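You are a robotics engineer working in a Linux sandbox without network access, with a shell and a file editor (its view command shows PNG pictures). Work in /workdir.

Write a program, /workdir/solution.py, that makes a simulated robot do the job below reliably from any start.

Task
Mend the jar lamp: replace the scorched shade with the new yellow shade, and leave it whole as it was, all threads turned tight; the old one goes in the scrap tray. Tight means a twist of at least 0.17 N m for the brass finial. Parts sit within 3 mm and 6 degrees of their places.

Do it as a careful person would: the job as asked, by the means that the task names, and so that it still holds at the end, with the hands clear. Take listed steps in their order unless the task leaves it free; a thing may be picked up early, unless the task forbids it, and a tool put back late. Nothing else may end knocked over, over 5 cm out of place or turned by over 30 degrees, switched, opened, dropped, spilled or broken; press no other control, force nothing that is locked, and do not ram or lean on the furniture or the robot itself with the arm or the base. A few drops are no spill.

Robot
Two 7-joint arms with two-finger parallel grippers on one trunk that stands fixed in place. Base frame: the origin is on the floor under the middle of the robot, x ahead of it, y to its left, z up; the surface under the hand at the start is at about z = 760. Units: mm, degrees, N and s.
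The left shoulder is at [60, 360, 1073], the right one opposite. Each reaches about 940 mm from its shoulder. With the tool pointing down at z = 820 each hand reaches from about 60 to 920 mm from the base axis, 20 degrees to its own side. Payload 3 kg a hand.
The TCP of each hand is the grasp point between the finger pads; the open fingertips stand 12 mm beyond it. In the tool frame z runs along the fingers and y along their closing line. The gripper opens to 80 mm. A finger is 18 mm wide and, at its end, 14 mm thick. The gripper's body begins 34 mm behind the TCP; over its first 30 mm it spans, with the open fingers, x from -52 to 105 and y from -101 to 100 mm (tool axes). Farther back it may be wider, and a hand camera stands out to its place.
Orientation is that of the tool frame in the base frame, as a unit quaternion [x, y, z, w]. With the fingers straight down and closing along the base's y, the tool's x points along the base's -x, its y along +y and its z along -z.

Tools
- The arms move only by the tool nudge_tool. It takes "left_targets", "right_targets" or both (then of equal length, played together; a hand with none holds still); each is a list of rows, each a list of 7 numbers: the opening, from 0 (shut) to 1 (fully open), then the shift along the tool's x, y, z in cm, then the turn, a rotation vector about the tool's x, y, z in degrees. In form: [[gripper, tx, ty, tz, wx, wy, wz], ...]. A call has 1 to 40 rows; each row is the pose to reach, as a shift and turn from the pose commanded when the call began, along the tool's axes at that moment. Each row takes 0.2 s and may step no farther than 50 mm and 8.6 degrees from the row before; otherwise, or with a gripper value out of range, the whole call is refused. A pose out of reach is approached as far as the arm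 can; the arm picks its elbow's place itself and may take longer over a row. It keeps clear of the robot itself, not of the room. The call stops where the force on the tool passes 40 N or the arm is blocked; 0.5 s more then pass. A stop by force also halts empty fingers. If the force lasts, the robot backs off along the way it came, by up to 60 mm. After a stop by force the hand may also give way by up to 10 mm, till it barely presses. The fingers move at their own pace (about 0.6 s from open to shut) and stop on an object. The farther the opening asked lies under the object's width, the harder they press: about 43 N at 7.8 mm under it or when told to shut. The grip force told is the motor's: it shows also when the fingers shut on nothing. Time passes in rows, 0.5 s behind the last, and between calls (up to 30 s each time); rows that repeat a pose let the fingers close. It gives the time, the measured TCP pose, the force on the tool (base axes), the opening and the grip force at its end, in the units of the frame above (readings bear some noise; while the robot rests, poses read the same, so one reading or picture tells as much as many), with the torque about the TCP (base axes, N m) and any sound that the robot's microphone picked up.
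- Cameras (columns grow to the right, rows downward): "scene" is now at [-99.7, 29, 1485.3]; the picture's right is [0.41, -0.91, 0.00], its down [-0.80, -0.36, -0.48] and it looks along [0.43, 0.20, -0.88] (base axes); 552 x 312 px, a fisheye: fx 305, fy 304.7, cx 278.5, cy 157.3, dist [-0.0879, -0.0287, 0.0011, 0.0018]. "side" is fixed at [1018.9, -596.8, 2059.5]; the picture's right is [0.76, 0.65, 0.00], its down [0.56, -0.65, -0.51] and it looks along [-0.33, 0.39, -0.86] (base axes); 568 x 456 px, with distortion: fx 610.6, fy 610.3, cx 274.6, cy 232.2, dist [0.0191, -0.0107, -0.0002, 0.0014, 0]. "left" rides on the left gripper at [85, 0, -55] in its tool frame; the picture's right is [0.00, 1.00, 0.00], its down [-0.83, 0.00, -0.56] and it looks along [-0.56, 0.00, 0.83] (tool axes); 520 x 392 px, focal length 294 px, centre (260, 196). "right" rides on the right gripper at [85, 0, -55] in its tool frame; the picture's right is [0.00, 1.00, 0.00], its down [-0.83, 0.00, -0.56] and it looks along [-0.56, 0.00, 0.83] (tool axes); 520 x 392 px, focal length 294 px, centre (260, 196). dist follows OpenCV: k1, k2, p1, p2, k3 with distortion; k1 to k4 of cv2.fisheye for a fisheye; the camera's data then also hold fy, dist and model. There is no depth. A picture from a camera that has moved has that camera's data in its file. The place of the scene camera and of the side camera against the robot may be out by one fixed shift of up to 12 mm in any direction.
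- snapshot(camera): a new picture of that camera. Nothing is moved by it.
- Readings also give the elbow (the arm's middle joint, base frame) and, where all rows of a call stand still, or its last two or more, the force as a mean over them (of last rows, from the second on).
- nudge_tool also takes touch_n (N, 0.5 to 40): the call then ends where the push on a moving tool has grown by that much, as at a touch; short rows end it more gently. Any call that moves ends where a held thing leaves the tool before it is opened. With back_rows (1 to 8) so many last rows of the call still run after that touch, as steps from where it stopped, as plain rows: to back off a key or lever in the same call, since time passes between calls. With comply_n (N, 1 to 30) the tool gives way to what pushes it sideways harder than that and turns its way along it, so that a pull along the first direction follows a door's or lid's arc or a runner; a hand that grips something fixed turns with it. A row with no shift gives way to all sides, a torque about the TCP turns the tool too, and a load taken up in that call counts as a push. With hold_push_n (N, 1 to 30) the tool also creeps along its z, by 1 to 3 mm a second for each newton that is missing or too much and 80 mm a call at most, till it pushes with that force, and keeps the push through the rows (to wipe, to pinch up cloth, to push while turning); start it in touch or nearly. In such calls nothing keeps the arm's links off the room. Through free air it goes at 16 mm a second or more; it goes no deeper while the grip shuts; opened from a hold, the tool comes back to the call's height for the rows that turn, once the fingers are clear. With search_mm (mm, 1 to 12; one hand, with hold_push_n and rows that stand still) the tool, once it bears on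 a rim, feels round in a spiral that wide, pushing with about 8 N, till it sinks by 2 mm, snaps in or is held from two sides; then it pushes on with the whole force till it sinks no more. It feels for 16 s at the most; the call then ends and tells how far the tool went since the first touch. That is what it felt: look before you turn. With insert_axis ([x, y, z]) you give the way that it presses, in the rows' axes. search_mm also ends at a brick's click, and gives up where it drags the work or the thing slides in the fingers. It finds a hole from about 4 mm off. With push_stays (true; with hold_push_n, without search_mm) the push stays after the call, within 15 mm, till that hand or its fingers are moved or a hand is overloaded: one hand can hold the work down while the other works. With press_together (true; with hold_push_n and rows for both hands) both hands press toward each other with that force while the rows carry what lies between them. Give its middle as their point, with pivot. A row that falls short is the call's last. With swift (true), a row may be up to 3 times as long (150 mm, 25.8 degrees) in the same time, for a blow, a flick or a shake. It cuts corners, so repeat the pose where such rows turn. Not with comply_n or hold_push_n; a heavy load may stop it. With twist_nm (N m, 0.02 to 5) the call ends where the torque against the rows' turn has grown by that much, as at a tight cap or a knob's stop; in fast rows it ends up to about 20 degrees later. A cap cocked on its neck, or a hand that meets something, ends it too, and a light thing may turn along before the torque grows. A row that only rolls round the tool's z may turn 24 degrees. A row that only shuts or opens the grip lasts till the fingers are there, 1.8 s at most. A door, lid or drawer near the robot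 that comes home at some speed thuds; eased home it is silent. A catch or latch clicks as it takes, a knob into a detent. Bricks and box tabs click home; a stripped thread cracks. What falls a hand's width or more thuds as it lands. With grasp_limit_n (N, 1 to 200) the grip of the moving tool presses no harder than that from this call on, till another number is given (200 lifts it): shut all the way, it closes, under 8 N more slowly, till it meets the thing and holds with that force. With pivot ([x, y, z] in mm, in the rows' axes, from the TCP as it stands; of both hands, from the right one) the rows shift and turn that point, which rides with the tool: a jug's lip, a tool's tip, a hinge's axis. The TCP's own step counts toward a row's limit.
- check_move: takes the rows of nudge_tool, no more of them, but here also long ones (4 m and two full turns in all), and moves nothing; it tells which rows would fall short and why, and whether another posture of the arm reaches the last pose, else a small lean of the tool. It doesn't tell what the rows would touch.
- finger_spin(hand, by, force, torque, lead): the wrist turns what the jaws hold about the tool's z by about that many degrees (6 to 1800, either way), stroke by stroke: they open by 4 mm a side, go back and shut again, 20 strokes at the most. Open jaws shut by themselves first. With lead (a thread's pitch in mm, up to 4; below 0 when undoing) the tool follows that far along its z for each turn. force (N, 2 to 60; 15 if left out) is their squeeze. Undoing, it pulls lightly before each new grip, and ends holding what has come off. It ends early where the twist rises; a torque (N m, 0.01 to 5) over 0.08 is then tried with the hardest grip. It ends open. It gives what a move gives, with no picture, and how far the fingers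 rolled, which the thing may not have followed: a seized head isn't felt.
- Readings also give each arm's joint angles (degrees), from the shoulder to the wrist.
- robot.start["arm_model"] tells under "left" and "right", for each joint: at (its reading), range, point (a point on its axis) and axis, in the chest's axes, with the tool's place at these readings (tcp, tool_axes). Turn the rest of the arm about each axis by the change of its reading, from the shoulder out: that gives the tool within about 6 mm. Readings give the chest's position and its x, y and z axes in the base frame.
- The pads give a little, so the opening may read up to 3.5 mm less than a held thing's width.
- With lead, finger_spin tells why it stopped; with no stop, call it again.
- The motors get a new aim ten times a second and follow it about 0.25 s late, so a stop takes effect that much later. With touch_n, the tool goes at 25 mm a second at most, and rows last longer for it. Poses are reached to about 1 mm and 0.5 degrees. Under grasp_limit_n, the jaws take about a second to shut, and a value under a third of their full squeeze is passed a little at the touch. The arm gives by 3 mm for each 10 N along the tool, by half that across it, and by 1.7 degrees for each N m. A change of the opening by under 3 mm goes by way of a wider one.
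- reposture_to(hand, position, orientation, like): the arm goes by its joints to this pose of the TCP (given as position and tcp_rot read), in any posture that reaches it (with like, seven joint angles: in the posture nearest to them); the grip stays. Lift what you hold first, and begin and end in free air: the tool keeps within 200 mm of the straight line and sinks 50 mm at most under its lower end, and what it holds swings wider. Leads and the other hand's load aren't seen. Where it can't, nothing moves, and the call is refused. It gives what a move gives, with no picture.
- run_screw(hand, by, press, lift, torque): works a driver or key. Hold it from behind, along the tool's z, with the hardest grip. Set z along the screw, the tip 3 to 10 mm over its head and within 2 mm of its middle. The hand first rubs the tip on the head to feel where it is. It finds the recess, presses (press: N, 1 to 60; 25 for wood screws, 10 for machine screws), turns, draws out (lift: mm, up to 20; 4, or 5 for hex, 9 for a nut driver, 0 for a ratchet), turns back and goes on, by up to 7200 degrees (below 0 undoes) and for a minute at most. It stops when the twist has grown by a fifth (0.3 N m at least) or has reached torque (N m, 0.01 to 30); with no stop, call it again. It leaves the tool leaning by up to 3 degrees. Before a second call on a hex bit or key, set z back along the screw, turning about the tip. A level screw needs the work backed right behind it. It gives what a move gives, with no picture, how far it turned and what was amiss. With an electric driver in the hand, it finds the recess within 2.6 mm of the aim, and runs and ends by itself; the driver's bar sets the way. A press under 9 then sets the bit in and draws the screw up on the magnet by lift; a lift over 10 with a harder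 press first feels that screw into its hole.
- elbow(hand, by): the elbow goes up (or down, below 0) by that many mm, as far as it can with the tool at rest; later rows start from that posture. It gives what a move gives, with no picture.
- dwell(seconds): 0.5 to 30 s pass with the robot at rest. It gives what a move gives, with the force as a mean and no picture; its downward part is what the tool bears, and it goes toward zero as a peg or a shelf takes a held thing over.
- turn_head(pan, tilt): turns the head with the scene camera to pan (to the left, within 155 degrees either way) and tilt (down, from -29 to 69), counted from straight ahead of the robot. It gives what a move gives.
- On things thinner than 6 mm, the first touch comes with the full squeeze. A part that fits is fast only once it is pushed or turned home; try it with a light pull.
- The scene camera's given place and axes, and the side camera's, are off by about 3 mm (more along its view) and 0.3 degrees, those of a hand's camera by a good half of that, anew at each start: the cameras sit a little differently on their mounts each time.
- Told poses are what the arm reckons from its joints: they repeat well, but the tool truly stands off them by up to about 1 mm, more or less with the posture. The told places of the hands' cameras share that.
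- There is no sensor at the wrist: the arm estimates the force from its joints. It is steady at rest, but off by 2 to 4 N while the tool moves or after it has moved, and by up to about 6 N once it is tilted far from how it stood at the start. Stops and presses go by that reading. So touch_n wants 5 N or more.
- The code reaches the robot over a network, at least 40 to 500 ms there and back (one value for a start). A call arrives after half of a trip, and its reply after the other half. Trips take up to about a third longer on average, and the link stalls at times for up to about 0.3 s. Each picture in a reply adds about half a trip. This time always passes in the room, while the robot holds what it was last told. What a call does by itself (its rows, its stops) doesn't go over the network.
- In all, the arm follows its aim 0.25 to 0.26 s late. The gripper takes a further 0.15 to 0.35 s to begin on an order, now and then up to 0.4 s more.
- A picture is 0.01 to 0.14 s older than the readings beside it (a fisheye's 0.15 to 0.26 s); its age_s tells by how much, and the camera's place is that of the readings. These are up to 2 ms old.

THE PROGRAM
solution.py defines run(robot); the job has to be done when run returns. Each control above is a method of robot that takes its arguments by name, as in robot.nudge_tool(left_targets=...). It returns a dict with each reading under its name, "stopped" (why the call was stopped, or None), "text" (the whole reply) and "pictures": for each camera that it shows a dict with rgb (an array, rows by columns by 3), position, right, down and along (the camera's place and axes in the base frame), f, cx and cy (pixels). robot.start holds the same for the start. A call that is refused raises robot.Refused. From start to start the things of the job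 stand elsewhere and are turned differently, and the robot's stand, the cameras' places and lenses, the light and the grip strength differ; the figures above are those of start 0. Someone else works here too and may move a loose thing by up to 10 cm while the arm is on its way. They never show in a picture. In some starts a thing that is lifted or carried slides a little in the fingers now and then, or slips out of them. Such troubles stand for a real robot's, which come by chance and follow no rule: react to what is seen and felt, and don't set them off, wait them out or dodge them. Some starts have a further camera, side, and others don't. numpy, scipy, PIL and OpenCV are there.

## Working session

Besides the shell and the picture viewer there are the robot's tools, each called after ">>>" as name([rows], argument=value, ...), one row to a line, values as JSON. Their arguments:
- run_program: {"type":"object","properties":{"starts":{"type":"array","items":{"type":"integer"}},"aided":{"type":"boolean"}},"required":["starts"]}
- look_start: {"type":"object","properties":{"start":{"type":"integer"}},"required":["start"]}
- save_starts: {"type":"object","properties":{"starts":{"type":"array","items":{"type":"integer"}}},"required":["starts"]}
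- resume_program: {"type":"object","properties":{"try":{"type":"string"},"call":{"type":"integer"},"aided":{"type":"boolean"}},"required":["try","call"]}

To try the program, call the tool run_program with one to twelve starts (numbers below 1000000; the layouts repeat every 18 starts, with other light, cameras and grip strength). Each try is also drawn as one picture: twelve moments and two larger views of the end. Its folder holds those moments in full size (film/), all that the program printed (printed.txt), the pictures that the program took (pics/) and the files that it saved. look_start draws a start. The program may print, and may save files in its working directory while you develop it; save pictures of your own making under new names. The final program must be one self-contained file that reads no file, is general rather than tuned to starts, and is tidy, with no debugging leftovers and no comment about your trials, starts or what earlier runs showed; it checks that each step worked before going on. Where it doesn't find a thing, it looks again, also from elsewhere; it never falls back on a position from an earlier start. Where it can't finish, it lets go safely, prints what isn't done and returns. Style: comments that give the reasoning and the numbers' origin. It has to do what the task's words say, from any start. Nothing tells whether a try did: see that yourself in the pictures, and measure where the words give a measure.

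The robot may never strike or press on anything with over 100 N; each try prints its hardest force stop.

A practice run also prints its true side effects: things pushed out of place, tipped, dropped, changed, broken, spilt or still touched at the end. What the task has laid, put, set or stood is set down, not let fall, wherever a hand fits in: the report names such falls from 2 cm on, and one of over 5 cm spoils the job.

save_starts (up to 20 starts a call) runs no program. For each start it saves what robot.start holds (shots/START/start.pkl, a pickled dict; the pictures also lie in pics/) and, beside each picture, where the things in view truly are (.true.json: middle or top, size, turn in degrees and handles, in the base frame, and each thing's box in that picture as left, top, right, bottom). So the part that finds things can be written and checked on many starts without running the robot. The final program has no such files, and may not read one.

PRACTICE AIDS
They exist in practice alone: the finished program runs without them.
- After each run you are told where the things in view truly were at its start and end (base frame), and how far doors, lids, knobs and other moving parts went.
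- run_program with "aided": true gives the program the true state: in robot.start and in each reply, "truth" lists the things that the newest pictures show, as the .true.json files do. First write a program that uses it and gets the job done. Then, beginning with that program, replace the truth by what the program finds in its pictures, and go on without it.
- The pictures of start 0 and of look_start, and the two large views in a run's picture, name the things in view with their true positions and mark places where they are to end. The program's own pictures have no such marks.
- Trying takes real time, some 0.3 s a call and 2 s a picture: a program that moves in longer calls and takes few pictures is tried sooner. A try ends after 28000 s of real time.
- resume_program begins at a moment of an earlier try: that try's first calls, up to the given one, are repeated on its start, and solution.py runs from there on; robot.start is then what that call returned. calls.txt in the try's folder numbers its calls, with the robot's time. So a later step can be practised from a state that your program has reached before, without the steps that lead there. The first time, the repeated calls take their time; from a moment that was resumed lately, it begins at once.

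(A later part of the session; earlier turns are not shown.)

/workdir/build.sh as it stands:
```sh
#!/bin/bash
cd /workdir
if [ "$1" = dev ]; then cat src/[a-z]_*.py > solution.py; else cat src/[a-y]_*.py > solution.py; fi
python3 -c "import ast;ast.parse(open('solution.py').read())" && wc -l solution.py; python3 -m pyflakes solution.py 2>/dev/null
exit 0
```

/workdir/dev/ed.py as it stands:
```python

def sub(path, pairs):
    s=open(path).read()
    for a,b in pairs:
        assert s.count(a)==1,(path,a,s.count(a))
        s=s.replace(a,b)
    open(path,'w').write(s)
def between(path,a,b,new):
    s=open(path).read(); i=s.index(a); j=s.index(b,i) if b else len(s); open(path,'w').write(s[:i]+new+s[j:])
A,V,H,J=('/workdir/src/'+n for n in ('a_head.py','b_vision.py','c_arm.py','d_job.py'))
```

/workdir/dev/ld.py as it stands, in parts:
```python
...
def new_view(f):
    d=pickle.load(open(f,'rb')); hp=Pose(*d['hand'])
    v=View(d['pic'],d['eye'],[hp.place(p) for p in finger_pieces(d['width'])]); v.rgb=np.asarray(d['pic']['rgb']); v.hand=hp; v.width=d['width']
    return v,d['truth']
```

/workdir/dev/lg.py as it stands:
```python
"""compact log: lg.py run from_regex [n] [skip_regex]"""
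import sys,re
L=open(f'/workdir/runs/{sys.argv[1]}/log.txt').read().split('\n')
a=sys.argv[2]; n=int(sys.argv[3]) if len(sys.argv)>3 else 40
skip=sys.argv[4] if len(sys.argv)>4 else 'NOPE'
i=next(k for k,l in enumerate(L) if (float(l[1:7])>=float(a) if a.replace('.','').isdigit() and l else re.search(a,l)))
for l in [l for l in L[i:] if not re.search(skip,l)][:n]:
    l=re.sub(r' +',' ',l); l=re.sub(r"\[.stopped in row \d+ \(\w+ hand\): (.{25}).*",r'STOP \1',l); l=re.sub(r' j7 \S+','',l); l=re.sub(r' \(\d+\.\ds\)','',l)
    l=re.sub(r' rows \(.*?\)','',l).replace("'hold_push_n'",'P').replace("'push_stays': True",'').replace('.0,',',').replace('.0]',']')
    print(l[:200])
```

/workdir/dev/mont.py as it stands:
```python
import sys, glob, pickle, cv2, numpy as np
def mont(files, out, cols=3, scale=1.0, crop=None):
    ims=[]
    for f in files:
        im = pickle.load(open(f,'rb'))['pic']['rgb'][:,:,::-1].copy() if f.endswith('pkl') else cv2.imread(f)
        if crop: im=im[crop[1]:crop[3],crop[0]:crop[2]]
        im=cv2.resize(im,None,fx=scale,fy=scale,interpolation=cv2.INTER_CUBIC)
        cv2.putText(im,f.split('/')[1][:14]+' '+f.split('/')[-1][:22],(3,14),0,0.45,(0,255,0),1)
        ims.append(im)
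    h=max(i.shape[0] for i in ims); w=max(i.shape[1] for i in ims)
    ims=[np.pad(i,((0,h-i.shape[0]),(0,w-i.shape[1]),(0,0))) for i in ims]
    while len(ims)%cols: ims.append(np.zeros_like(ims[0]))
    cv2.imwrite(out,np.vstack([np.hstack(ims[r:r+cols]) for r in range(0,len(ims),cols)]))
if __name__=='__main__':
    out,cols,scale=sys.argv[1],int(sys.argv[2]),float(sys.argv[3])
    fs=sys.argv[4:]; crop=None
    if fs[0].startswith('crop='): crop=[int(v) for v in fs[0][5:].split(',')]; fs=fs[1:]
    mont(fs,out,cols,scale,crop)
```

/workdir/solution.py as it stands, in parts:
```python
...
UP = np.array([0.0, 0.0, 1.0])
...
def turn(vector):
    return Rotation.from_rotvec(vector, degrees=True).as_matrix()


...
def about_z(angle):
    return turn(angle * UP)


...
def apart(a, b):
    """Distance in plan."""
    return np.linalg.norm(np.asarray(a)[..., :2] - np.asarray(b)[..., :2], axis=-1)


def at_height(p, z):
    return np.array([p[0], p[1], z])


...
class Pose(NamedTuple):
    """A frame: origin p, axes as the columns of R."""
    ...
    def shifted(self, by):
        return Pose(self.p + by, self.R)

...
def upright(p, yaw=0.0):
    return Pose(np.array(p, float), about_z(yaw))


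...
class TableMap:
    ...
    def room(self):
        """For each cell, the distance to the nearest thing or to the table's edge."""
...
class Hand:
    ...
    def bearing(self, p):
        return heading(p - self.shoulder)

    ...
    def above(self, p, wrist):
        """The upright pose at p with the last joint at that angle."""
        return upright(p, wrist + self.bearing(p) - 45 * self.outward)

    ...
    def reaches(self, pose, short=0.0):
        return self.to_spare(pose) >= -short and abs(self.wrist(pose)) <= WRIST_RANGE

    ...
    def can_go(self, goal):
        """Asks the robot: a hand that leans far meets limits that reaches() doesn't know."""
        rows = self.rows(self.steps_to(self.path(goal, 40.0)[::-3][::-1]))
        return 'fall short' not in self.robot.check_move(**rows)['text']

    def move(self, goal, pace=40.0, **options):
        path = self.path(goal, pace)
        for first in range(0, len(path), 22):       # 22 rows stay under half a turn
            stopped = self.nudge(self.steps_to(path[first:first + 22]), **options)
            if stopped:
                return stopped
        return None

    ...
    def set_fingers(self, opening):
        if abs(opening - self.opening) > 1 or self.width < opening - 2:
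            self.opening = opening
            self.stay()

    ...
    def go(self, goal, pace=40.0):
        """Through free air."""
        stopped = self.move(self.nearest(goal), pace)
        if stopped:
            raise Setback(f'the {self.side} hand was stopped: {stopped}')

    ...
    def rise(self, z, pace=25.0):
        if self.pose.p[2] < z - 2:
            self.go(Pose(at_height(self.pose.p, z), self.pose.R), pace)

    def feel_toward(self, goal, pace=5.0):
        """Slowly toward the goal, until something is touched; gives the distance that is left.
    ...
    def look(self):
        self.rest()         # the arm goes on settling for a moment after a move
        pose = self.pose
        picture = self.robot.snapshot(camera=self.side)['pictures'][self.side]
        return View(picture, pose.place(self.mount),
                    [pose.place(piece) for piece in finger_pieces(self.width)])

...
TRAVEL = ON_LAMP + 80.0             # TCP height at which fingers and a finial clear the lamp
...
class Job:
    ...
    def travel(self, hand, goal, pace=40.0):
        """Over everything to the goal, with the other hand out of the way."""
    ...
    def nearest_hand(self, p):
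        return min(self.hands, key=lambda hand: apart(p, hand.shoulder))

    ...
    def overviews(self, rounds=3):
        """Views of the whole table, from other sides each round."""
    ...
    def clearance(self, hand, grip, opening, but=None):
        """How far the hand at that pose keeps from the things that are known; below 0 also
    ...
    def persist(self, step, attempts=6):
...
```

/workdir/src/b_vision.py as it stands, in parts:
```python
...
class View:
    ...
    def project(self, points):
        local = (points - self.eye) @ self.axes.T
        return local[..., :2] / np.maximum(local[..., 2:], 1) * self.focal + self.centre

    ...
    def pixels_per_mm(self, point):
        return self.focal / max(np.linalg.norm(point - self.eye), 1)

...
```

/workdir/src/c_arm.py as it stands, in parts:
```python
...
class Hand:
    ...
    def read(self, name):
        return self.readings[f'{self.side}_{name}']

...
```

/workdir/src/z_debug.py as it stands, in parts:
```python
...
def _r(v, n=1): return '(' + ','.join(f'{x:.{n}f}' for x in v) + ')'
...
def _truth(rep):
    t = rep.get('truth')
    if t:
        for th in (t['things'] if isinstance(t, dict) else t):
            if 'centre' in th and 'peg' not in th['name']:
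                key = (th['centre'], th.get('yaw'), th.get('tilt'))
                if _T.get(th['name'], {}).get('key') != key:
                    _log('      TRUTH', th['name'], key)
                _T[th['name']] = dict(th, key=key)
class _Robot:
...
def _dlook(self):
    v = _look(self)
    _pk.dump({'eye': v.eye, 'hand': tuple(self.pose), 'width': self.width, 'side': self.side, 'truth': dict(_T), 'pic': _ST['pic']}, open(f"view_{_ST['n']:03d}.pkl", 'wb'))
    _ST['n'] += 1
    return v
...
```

```bash
cd /workdir && python3 dev/lg.py 023_start17 '>> inspect_finial' 95 'NOPE' | cut -c1-170
```

```text
[ 303.8] >> inspect_finial left
[ 305.1] #224 l 1 -> (751.1,3.9,1015.4) yaw -157.0 tilt 0.2 F (-0.2,1,0.8) Tz -0.15 w 23.8 0.1 
[ 306.7] #225 l 5 -> (631.4,-142.1,1014.1) yaw -156.9 tilt 0.3 F (2.3,1.4,0.6) Tz 0.0 w 23.8 0.1 
[ 307.9] #226 l 2 -> (629.5,-143.1,954.9) yaw -157.0 tilt 0.3 F (0.5,1.6,0.2) Tz 0.0 w 23.8 0.1 
[ 308.9] #228 snapshot left view 37
[ 308.9] >> spot_finial 
[ 308.9] find_finial 0.43 (600.8,-154.2,760.0) yaw 1.1 tilt 0.0 | 0.43 (599.6,-178.8,772.0) yaw -76.0 tilt 90.0 | 0.36 (571.3,-150.7,772.0) yaw 162.9 tilt 90.0
[ 311.6] #229 l 3 -> (628.8,-143.7,1014.8) yaw -157.0 tilt 0.3 F (-0.2,0.3,1.0) Tz 0.0 w 23.8 0.1 
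[ 316.3] #230 l 21 -> (449.5,210,1269.8) yaw 0.0 tilt 0.4 F (1.6,1.2,-0.3) Tz -0.05 w 23.8 0.1 
[ 317.4] #232 snapshot left view 38
[ 317.4] >> spot_finial 
[ 317.4] find_finial 0.63 (922.5,287.4,772.0) yaw -48.6 tilt 90.0 | 0.57 (913.6,282.5,772.0) yaw -80.7 tilt 90.0 | 0.57 (923.3,288.7,772.0) yaw -37.5 tilt 90.0
[ 322.1] #233 l 12 -> (566.3,-153.8,1013.4) yaw 0.1 tilt 0.4 F (0.5,2.5,0.6) Tz 0.09 w 23.8 0.0 
[ 323.1] #234 l 2 -> (565.8,-155,956.0) yaw -0.3 tilt 0.3 F (0,0.5,1.2) Tz -0.01 w 23.8 0.0 
[ 324.1] #236 snapshot left view 39
[ 324.1] >> spot_finial 
[ 324.1] find_finial 0.79 (599.8,-154.9,760.0) yaw -0.2 tilt 0.0 | 0.49 (1006.9,262.1,760.0) yaw 0.9 tilt 0.0 | 0.47 (602.8,-176.3,772.0) yaw -148.5 tilt 90.0
[ 324.1] >> pick_finial left
[ 326.8] #237 l 1 -> (565.9,-154.8,955.8) yaw -0.3 tilt 0.3 F (0.2,-0.6,0.9) Tz -0.02 w 39.8 0.0 
[ 328.1] #238 l 3 -> (565.8,-154.6,1014.4) yaw -0.3 tilt 0.3 F (0.3,0.6,0.9) Tz -0.16 w 39.8 0.1 
[ 329.9] #239 l 6 -> (599.9,-155.4,1015.3) yaw -43.7 tilt 0.3 F (-1.9,0.9,1.0) Tz -0.05 w 39.8 0.1 
[ 331.6] #240 l 5 -> (599.3,-155.2,821.1) yaw -43.4 tilt 0.3 F (1.1,2.2,1.5) Tz -0.05 w 39.8 0.0 
[ 332.7] #242 snapshot left view 40
[ 332.7] settle_finial 0.72 (600.6,-155.4,760.0) yaw -5.9 tilt 0.0
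[ 333.7] #243 l 1 -> (600.4,-155,814.5) yaw -43.4 tilt 0.3 F (0.2,2.6,1.0) Tz 0.06 w 39.8 0.0 
[ 335.5] #244 l 6 {'touch_n': 6.0} -> (600.6,-155.7,784.7) yaw -43.9 tilt 0.3 F (-0.7,0.7,0.8) Tz 0.06 w 39.8 0.2 
[ 336.7] #245 l 1 -> (600.5,-155.7,784.7) yaw -43.9 tilt 0.3 F (-1.3,1.2,0.1) Tz 0.01 w 24.0 36.2 
[ 336.7] TRUTH brass finial ([600, -155, 778], 37, 0)
[ 338.1] #246 l 4 -> (600.6,-155.5,815.1) yaw -43.9 tilt 0.3 F (-0.6,0.8,0.9) Tz -0.17 w 24.0 36.0 
[ 338.1] TRUTH brass finial ([600, -155, 808], 37, 0)
[ 338.1] >> set_finial_on_stud left
[ 340.3] #247 l 8 -> (600.4,-155.3,1013.9) yaw -43.9 tilt 0.3 F (0.7,1.6,-1.1) Tz 0.03 w 24.0 36.1 
[ 340.3] TRUTH brass finial ([599, -154, 1007], 37, 0)
[ 343.8] #248 l 15 -> (751.7,2.8,1016.4) yaw 62.7 tilt 0.4 F (0.7,1.5,0.3) Tz -0.05 w 24.0 35.7 
[ 343.8] TRUTH brass finial ([751, 1, 1009], 144, 0)
[ 344.8] #249 l 1 -> (751.9,4.3,996.3) yaw 62.5 tilt 0.4 F (-1.2,1.2,0.0) Tz 0.13 w 24.0 36.3 
[ 344.8] TRUTH brass finial ([751, 3, 989], 144, 0)
[ 345.9] #251 snapshot left view 41
[ 345.9] settle_shade 0.79 (751.1,3.4,935.7) yaw -157.0 tilt 0.0
[ 345.9] settle_finial 0.76 (751.2,3.2,972.6) yaw 106.2 tilt 0.6
[ 347.1] #252 l 2 -> (751.9,4,967.8) yaw 62.9 tilt 0.8 F (0.9,0.9,-1.1) Tz 0.12 w 24.0 36.0 
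[ 347.1] TRUTH brass finial ([751, 3, 960], 144, 1)
[ 349] #253 l 8 {'touch_n': 6.0} -> (751.1,4.8,961.5) yaw 62.9 tilt 0.4 F (-1.1,2.8,-0.8) Tz -0.08 w 24.0 35.8 STOP the force on the tool cha
[ 349] TRUTH blue jar lamp ([750, 4, 850], -120, 0)
[ 349] TRUTH yellow shade ([751, 3, 890], -7, 0)
[ 349] TRUTH brass finial ([751, 3, 955], 144, 0)
[ 350.3] #254 l 5 {'touch_n': 6.0} -> (751.2,4.7,961.7) yaw 62.9 tilt 0.3 F (-1.4,2.5,1.4) Tz 0.0 w 24.0 35.8 STOP the force on the tool cha
[ 350.3] TRUTH blue jar lamp ([750, 4, 849], -120, 0)
[ 350.3] !! set_finial_on_stud Setback the finial missed the stud
[ 350.3] !! fasten_finial Setback the finial missed the stud
[ 350.3] >> put_down
[ 350.3] >> put_finial_down left
[ 350.3] >> free_spot finial 
[ 350.3] spot (615,190,760.0)
[ 351.6] #255 l 3 -> (751.4,4.6,1014.7) yaw 62.9 tilt 0.3 F (0.6,0.6,-0.8) Tz -0.08 w 24.0 36.1 
[ 351.6] TRUTH yellow shade ([751, 4, 890], -7, 0)
[ 351.6] TRUTH brass finial ([751, 3, 1007], 144, 0)
[ 354.2] #256 l 10 -> (616.5,191.9,1015.2) yaw 57.5 tilt 0.1 F (-0.5,0.7,1.0) Tz -0.03 w 24.0 36.0 
[ 354.2] TRUTH brass finial ([616, 190, 1008], 139, 0)
[ 355.9] #257 l 5 -> (615.2,190.4,913.6) yaw 58.2 tilt 0.2 F (0,2,0.4) Tz 0.04 w 24.0 36.3 
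[ 355.9] TRUTH brass finial ([614, 189, 906], 139, 0)
[ 357] TRUTH brass finial ([615, 189, 907], 139, 0)
[ 357] #259 snapshot left view 42
[ 358.7] #260 l 5 -> (615.8,191,803.4) yaw 58.2 tilt 0.2 F (-0.9,1.2,1.4) Tz -0.01 w 24.0 35.7 
[ 358.7] TRUTH brass finial ([615, 190, 796], 140, 0)
[ 361.1] #261 l 10 {'touch_n': 6.0} -> (615.4,191,784.9) yaw 57.7 tilt 0.1 F (1.2,1.9,0.1) Tz 0.19 w 24.0 36.2 STOP the force on the tool cha
[ 361.1] TRUTH brass finial ([615, 190, 778], 139, 0)
[ 362.2] #262 l 4 {'touch_n': 6.0} -> (615.3,190.9,784.9) yaw 57.7 tilt 0.1 F (1.2,2.4,0.0) Tz 0.14 w 24.0 36.1 STOP the force on the tool cha
[ 362.2] >> release left 
[ 363.4] #263 l 1 -> (615.3,191,784.9) yaw 57.7 tilt 0.1 F (1.2,2.5,-0.1) Tz 0.13 w 40.0 0.1 
[ 363.4] TRUTH brass finial ([615, 190, 777], 139, 0)
[ 364.8] #264 l 4 -> (615.4,190.8,829.5) yaw 57.7 tilt 0.1 F (0.1,-0.3,0.9) Tz -0.16 w 40.0 0.0 
[ 364.8] >> fasten_finial
[ 364.8] >> inspect left yellow shade
[ 367] #265 l 8 -> (615.2,189.4,1015.5) yaw 57.7 tilt 0.1 F (1.3,0.7,0.1) Tz -0.2 w 40.0 0.0 
[ 369.6] #266 l 6 -> (751.9,4.4,1013.4) yaw 57.9 tilt 0.1 F (0.9,1.6,0.7) Tz -0.08 w 40.0 0.1 
[ 371.1] #267 l 1 -> (751.8,3,995.9) yaw 57.9 tilt 0.3 F (0.6,0.8,1.5) Tz 0.03 w 40.0 0.0 
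[ 372.2] #269 snapshot left view 43
[ 372.2] >> spot_shade yellow shade
[ 372.2] settle_shade 0.84 (751.2,3.4,935.8) yaw -156.9 tilt 0.2
[ 372.2] find_finial_on_stud None
[ 372.2] >> fetch_finial left
[ 372.2] >> inspect_finial left
[ 373.2] #270 l 1 -> (750.8,3.2,1014.4) yaw 57.9 tilt 0.1 F (1.1,1.4,-0.1) Tz 0.0 w 40.0 0.0 
[ 375.8] #271 l 6 -> (598.6,161.4,1015.3) yaw 57.9 tilt 0.1 F (0.7,2.7,2.0) Tz -0.07 w 40.0 0.1 
[ 377.6] #272 l 2 -> (597.8,163.8,954.9) yaw 57.9 tilt 0.3 F (0.3,1.1,-0.1) Tz 0.01 w 40.0 0.0 
[ 378.6] #274 snapshot left view 44
[ 378.6] >> spot_finial 
[ 378.6] find_finial 0.84 (614.5,189.5,760.0) yaw -1.7 tilt 0.0 | 0.59 (612.6,174.6,772.0) yaw 66.6 tilt 90.0 | 0.58 (597.6,189.3,772.0) yaw 58.4 tilt 90.0
[ 378.6] >> pick_finial left
[ 381.4] #275 l 3 -> (597.6,163.7,1016.1) yaw 57.9 tilt 0.3 F (-0.1,1,-2.0) Tz -0.13 w 40.0 0.1 
[ 382.2] #276 l 1 -> (614.2,188.4,1014.1) yaw 57.9 tilt 0.4 F (-0.6,1.2,0.6) Tz 0.0 w 40.0 0.0 
[ 383.8] #277 l 5 -> (615.5,190.6,821.0) yaw 58.0 tilt 0.3 F (0.6,0.6,1.2) Tz 0.1 w 40.0 0.0 
[ 383.8] TRUTH brass finial ([640, 213, 778], 144, 3)
[ 384.9] TRUTH brass finial ([672, 237, 773], 127, 91)
```

```bash
cd /workdir && python3 dev/mont.py v/m.png 3 1.0 runs/023_start2/view_037.pkl runs/023_start2/view_038.pkl runs/023_start2/view_040.pkl runs/023_start17/view_037.pkl runs/023_start17/view_038.pkl runs/020_start3/view_038.pkl; python3 dev/lg.py 023_start0 '>> inspect_finial' 40 'rows|>> sp|TRUTH [^b]|dwell| -> ' | cut -c1-190
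```

```text
[ 296.1] >> inspect_finial right
[ 298.3] #218 snapshot right view 37
[ 298.3] find_finial 0.55 (826.4,224.8,772.0) yaw 126.2 tilt 90.0 | 0.53 (812.3,218.4,772.0) yaw 107.2 tilt 90.0 | 0.51 (810.2,251,772.0) yaw -88.4 tilt 90.0
[ 303] #221 snapshot left view 38
[ 303] find_finial 0.56 (825.1,238.5,772.0) yaw 125.5 tilt 90.0 | 0.53 (821,235.5,772.0) yaw -21.4 tilt 90.0 | 0.50 (849.9,194.2,772.0) yaw 19.1 tilt 90.0
[ 311.4] #227 snapshot right view 39
[ 311.4] find_finial 0.51 (824.6,234.9,772.0) yaw -43.1 tilt 90.0 | 0.51 (632.5,-68.5,772.0) yaw -101.0 tilt 90.0 | 0.50 (632,-39.1,772.0) yaw -16.5 tilt 90.0
[ 315.9] #230 snapshot left view 40
[ 315.9] find_finial 0.60 (818.5,193.8,772.0) yaw -9.5 tilt 90.0 | 0.58 (831.1,191.2,760.0) yaw 1.5 tilt 0.0 | 0.54 (825.5,238.6,772.0) yaw 102.4 tilt 90.0
[ 323.6] #236 snapshot right view 41
[ 323.6] find_finial 0.51 (826.9,230.9,772.0) yaw 127.8 tilt 90.0 | 0.47 (811.6,255.4,772.0) yaw 105.1 tilt 90.0 | 0.45 (851.5,194.8,772.0) yaw -159.7 tilt 90.0
[ 327.8] #239 snapshot left view 42
[ 327.8] find_finial 0.53 (800.2,257.2,772.0) yaw 51.0 tilt 90.0 | 0.52 (816.6,194.3,772.0) yaw -2.1 tilt 90.0 | 0.52 (816.5,193.9,772.0) yaw -16.2 tilt 90.0
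[ 335.6] #245 snapshot right view 43
[ 335.6] find_finial 0.51 (826.2,232.8,772.0) yaw 147.9 tilt 90.0 | 0.51 (824.2,233.8,772.0) yaw -65.0 tilt 90.0 | 0.47 (803.2,253.4,772.0) yaw -72.9 tilt 90.0
[ 339.8] #248 snapshot left view 44
[ 339.8] find_finial 0.51 (819.4,234.7,772.0) yaw 119.5 tilt 90.0 | 0.49 (801.9,259.3,772.0) yaw -58.3 tilt 90.0 | 0.48 (823.5,237.6,772.0) yaw 136.0 tilt 90.0
[ 347.2] #252 snapshot right view 45
[ 347.2] find_finial 0.53 (660.5,-105.2,772.0) yaw 18.4 tilt 90.0 | 0.51 (616.4,-107.3,772.0) yaw 21.7 tilt 90.0 | 0.51 (640.5,-332.3,760.0) yaw 0.7 tilt 0.0
[ 347.2] !! inspect_finial Setback the finial is nowhere in sight
[ 347.2] !! fetch_finial Setback the finial is nowhere in sight
[ 347.2] !! fasten_finial Setback the finial is nowhere in sight
[ 347.2] >> put_down
[ 347.2] >> fasten_finial
[ 347.2] >> inspect right yellow shade
[ 354.9] #257 snapshot right view 46
[ 354.9] settle_shade 0.81 (600.3,-42.8,934.9) yaw -135.0 tilt 0.2
[ 354.9] find_finial_on_stud None
[ 354.9] >> fetch_finial right
[ 354.9] >> inspect_finial right
[ 358.9] #262 snapshot right view 47
[ 358.9] find_finial 0.42 (1033.5,244.5,772.0) yaw 131.6 tilt 90.0 | 0.41 (1033.7,247.4,772.0) yaw 160.5 tilt 90.0 | 0.39 (624.3,-47.4,772.0) yaw -47.2 tilt 90.0
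[ 363.1] #265 snapshot left view 48
[ 363.1] find_finial 0.56 (825.3,239,772.0) yaw 57.4 tilt 90.0 | 0.55 (679.1,-117.4,772.0) yaw 102.7 tilt 90.0 | 0.54 (821.5,236.4,772.0) yaw -22.4 tilt 90.0
[ 372.3] #271 snapshot right view 49
[ 372.3] find_finial 0.53 (632,-39,772.0) yaw 20.3 tilt 90.0 | 0.51 (660.7,-53.4,772.0) yaw 157.2 tilt 90.0 | 0.51 (660.7,-53.4,772.0) yaw 36.4 tilt 90.0
[ 376.6] #274 snapshot left view 50
[ 376.6] find_finial 0.56 (820.7,193.5,772.0) yaw -1.2 tilt 90.0 | 0.53 (833.9,191.6,760.0) yaw 0.4 tilt 0.0 | 0.53 (824.9,239.1,772.0) yaw 122.9 tilt 90.0
[ 384.2] #280 snapshot right view 51
[ 384.2] find_finial 0.50 (825.9,234.6,772.0) yaw 160.8 tilt 90.0 | 0.49 (828.3,260.5,772.0) yaw -173.8 tilt 90.0 | 0.49 (851.6,194.5,772.0) yaw -156.7 tilt 90.0
```

View /workdir/v/m.png

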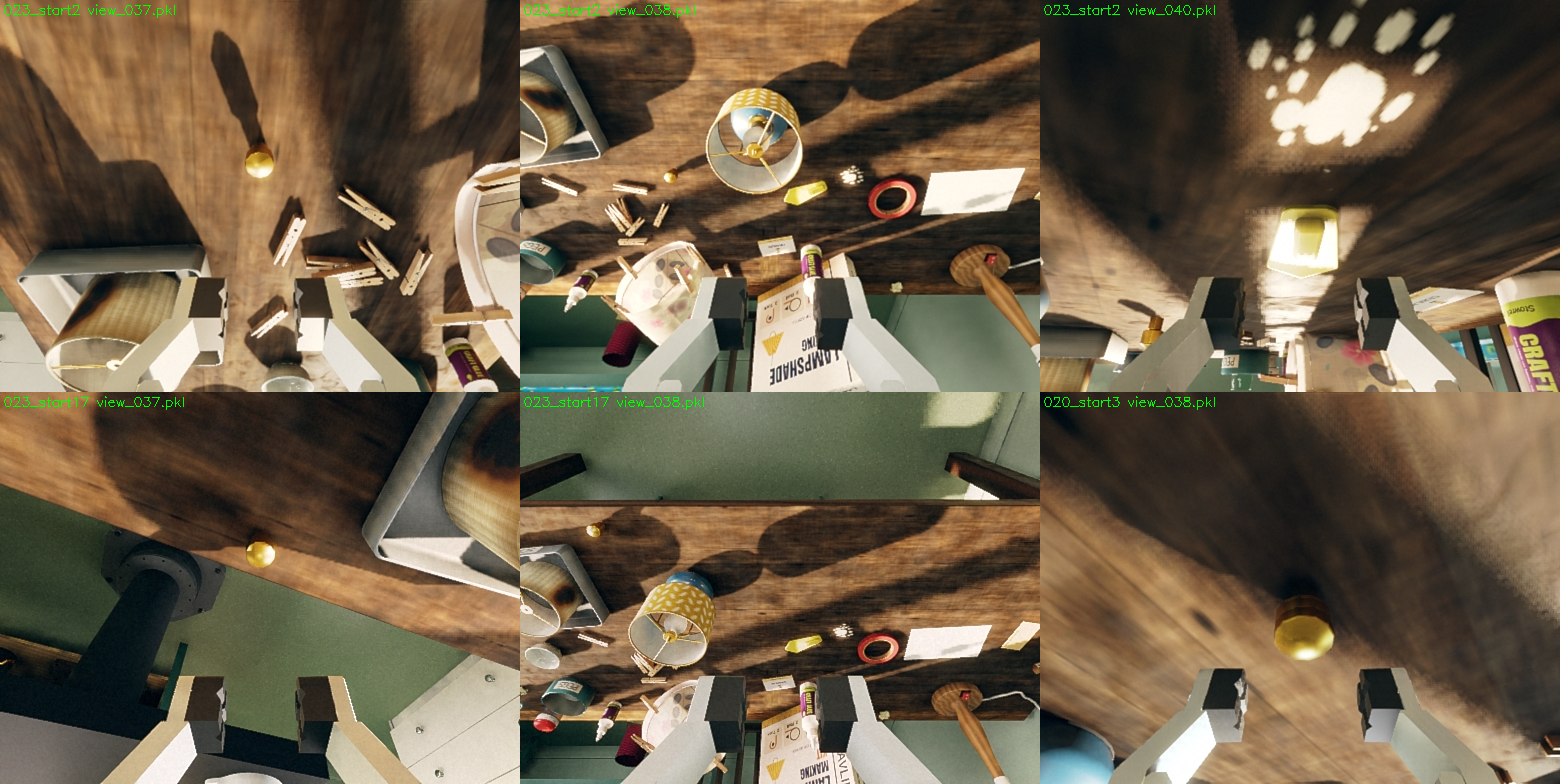

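```bash
cd /workdir && cat > dev/t11.py <<'E'
exec(open('/workdir/dev/ld.py').read())
fs=['023_start2/view_037','023_start17/view_037','020_start3/view_038','023_start2/view_040','023_start0/view_045','020_start11/view_041']
rows=[]
for f in fs:
    v,t=new_view(f'/workdir/runs/{f}.pkl'); c=np.array(t['brass finial']['centre'],float)
    if f.endswith('040'): c=np.array([737,292,770.])
    u=v.project(c).round().astype(int); r=int(max(22,45*v.pixels_per_mm(c)))
    def crop(a):
        a=np.pad(a,((200,200),(200,200))+((0,0),)*(a.ndim-2)); a=a[u[1]+200-r:u[1]+200+r,u[0]+200-r:u[0]+200+r]
        a=cv2.resize(a,(220,220),interpolation=cv2.INTER_NEAREST); return a if a.ndim==3 else np.dstack([a]*3)
    g=lambda a,lo,hi:(np.clip((a-lo)/(hi-lo),0,1)*255).astype(np.uint8)
    rows.append(np.vstack([crop(v.rgb[:,:,::-1].copy()),crop(g(v.brass,0,1)),crop(g(v.yellow,0,1.5)),crop(g(v.red,-0.2,0.8))]))
    print(f,t['brass finial'])
cv2.imwrite('/workdir/v/m.png',np.hstack(rows))
E
python3 dev/t11.py
```

```text
023_start2/view_037 {'name': 'brass finial', 'centre': [680.0, -20.0, 777.0], 'size': [25.0, 25.0, 35.0], 'yaw': 69.0, 'tilt': 0, 'foot_top_z': [760.0, 795.0], 'key': ([680.0, -20.0, 777.0], 69.0, 0)}
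023_start17/view_037 {'name': 'brass finial', 'centre': [600.0, -155.0, 777.0], 'size': [25.0, 25.0, 35.0], 'yaw': 37.0, 'tilt': 0, 'foot_top_z': [760.0, 795.0], 'key': ([600.0, -155.0, 777.0], 37.0, 0)}
020_start3/view_038 {'name': 'brass finial', 'centre': [735.0, 150.0, 777.0], 'size': [25.0, 25.0, 35.0], 'yaw': -171.0, 'tilt': 0, 'foot_top_z': [760.0, 795.0], 'key': ([735.0, 150.0, 777.0], -171.0, 0)}
023_start2/view_040 {'name': 'brass finial', 'centre': [680.0, -20.0, 777.0], 'size': [25.0, 25.0, 35.0], 'yaw': 69.0, 'tilt': 0, 'foot_top_z': [760.0, 795.0], 'key': ([680.0, -20.0, 777.0], 69.0, 0)}
023_start0/view_045 {'name': 'brass finial', 'centre': [635.0, -105.0, 773.0], 'size': [25.0, 25.0, 35.0], 'yaw': -150.0, 'tilt': 91, 'foot_top_z': [754.0, 791.0], 'key': ([635.0, -105.0, 773.0], -150.0, 91)}
020_start11/view_041 {'name': 'brass finial', 'centre': [604.0, -124.0, 773.0], 'size': [25.0, 25.0, 35.0], 'yaw': 108.0, 'tilt': 91, 'foot_top_z': [755.0, 790.0], 'key': ([604.0, -124.0, 773.0], 108.0, 91)}
```

View /workdir/v/m.png

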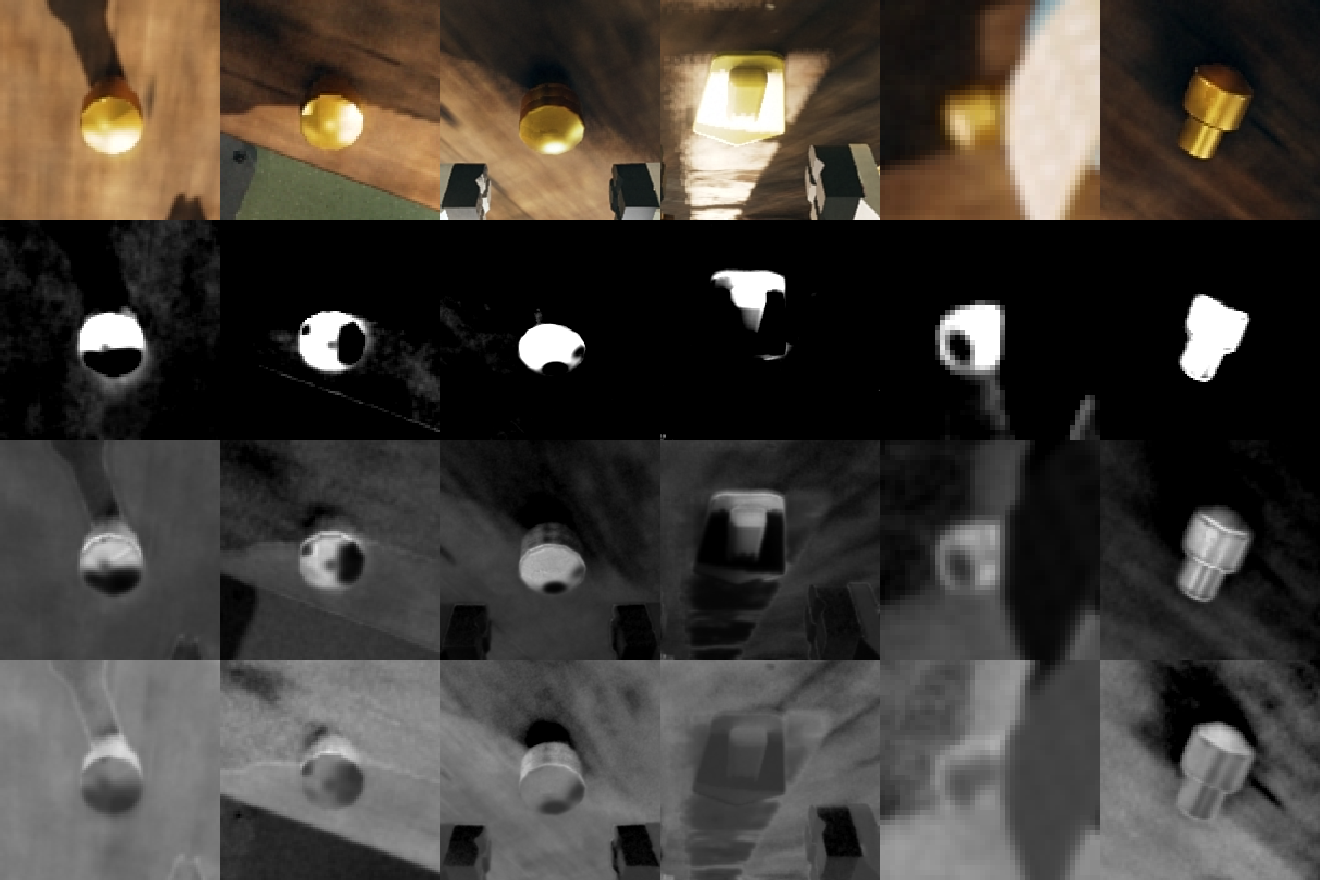

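```bash
cd /workdir && ls runs/023_start0/film runs/023_start0/pics | head -30; ls runs/023_start0/pics | sed 's/.*_//' | sort | uniq -c
```

```text
runs/023_start0/film:
00_0s.png
01_24s.png
02_49s.png
03_84s.png
04_106s.png
05_135s.png
06_172s.png
07_215s.png
08_270s.png
09_377s.png
10_465s.png
11_549s.png

runs/023_start0/pics:
000_left.json
000_left.png
000_right.json
000_right.png
000_scene.json
000_scene.png
000_side.json
000_side.png
003_left.json
003_left.png
007_right.json
007_right.png
013_right.json
013_right.png
017_right.json
     27 left.json
     27 left.png
     52 right.json
     52 right.png
      1 scene.json
      1 scene.png
      1 side.json
      1 side.png
```

View /workdir/runs/023_start0/film.png

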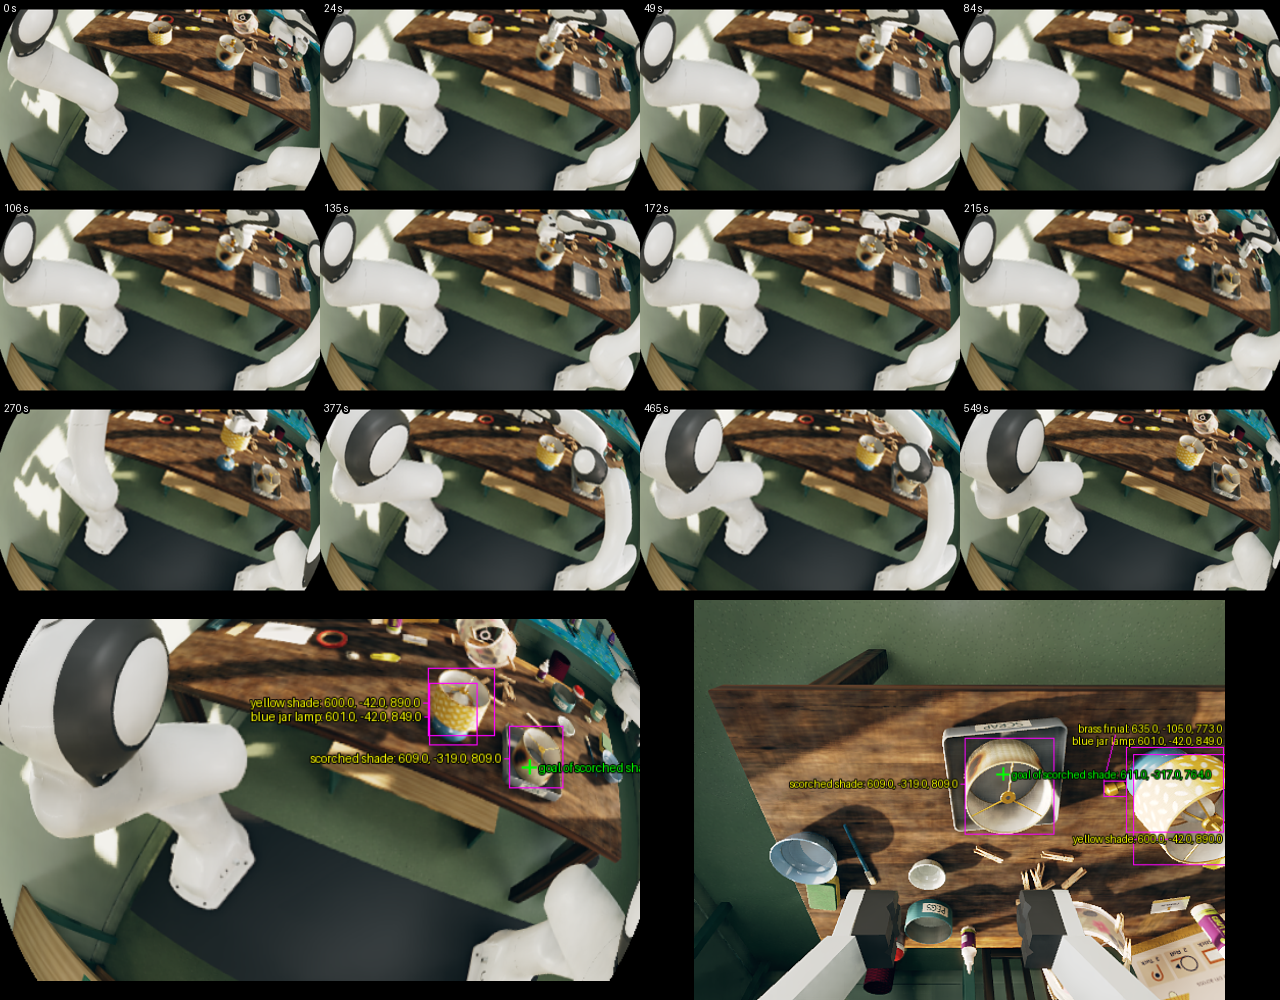

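```bash
cd /workdir && python3 - <<'E'
exec(open('dev/ed.py').read())
sub('/workdir/src/z_debug.py',[("    if t:\n        for th in","    if t:\n        _ST['seen'] = [th['name'] for th in (t['things'] if isinstance(t, dict) else t)]\n        for th in"),
("'truth': dict(_T),","'truth': dict(_T), 'seen': _ST.get('seen'), 'tag': _ST.get('tag'), 'hands': {k: v for k, v in self.readings.items() if k.endswith(('position', 'tcp_rot', 'width'))},")])
E
cat > dev/t12.py <<'E'

def run(robot):
    robot = _Robot(robot); _truth(robot._r.start)
    job = Job(robot); rng = np.random.default_rng(int(abs(robot.start['left_position'][0]) * 10))
    job.persist(job.survey)
    L, R = job.hands
    try:
        _ST['tag'] = 'gripper'
        L.set_fingers(50)
        for yaw in (0, -90, -45):
            L.go(upright([480, 130, 1100], yaw))
            R.go(Pose(np.array([480, -110, 1085.]), about_z(90) @ turn([0, -50, 0])))
            R.look()
        R.go(upright([480, -250, 1150]))
    except Setback as e: print('gripper', e)
    _ST['tag'] = None
    job.persist(job.take_finial_off)
    fin = lambda: np.array(_T['brass finial']['centre'], float)
    def views(tag):
        _ST['tag'] = tag
        hand = job.nearest_hand(fin())
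        hand.set_fingers(40)
        for k, wrist in enumerate(rng.uniform(-30, 30) + np.array([-110, 0, 110])):
            try:
                p = fin(); yaw = hand.above(p, wrist).yaw
                job.travel(hand, upright(at_height(p, TRAVEL) - about_z(yaw) @ [35, 0, 0], yaw))
                pose = upright(at_height(p, 955) - about_z(yaw) @ [35, 0, 0], yaw)
                if job.clearance(hand, pose, 40) > 8: hand.go(pose)
                hand.look()
                pitch = (0, -24, 30)[k] if _T['brass finial']['tilt'] > 45 else 0
                pose = Pose(fin() + 6 * UP, about_z(yaw) @ turn([0, pitch, 0])) @ upright(36 * UP)
                if job.clearance(hand, pose, 40) > 8 and hand.reaches(pose) and hand.can_go(pose):
                    job.travel(hand, pose); hand.look()
            except Setback as e: print('view', e)
        hand.rise(TRAVEL)
        for _ in job.overviews(1): pass
        _ST['tag'] = None
    def knock():
        hand = job.nearest_hand(fin())
        for _ in range(40):
            p = fin(); d = rng.uniform(0, 360); v = about_z(d) @ [1, 0, 0]
            yaw = d + rng.choice([0, 180])
            a, b = upright(at_height(p - 35 * v, 790 if _T['brass finial']['tilt'] < 45 else 779), yaw), None
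            b = a.shifted(rng.uniform(50, 90) * v)
            cells = job.table.cells.reshape(-1, 3); room = job.table.room().ravel()
            if all(job.clearance(hand, q, 4) > 6 and hand.reaches(q) for q in (a, b)) and room[apart(cells, b.p + 30 * v).argmin()] > 30:
                hand.set_fingers(4); job.travel(hand, a.shifted(40 * UP)); hand.feel_toward(a); hand.move(b, 8, touch_n=8); hand.rise(TRAVEL); hand.look(); return
        print('no knock')
    for i in range(4):
        try:
            if i == 2:
                job.persist(job.scrap_old_shade)
                hand = job.nearest_hand(job.lamp.p); _ST['tag'] = 'lamp'
                yaw = hand.bearing(job.lamp.p)
                job.travel(hand, Pose(at_height(job.lamp.p, 860) - about_z(yaw) @ [170, 0, 0], about_z(yaw) @ turn([0, -35, 0]))); hand.look(); hand.rise(TRAVEL)
                _ST['tag'] = None
            if i: knock()
            views(f'pose{i}')
        except (Setback, GiveUp) as e: print(i, e)
    print('calls', robot.calls, 'views', _ST['n'])
E
./build.sh dev; cat dev/t12.py >> solution.py
```

```text
1580 solution.py
```

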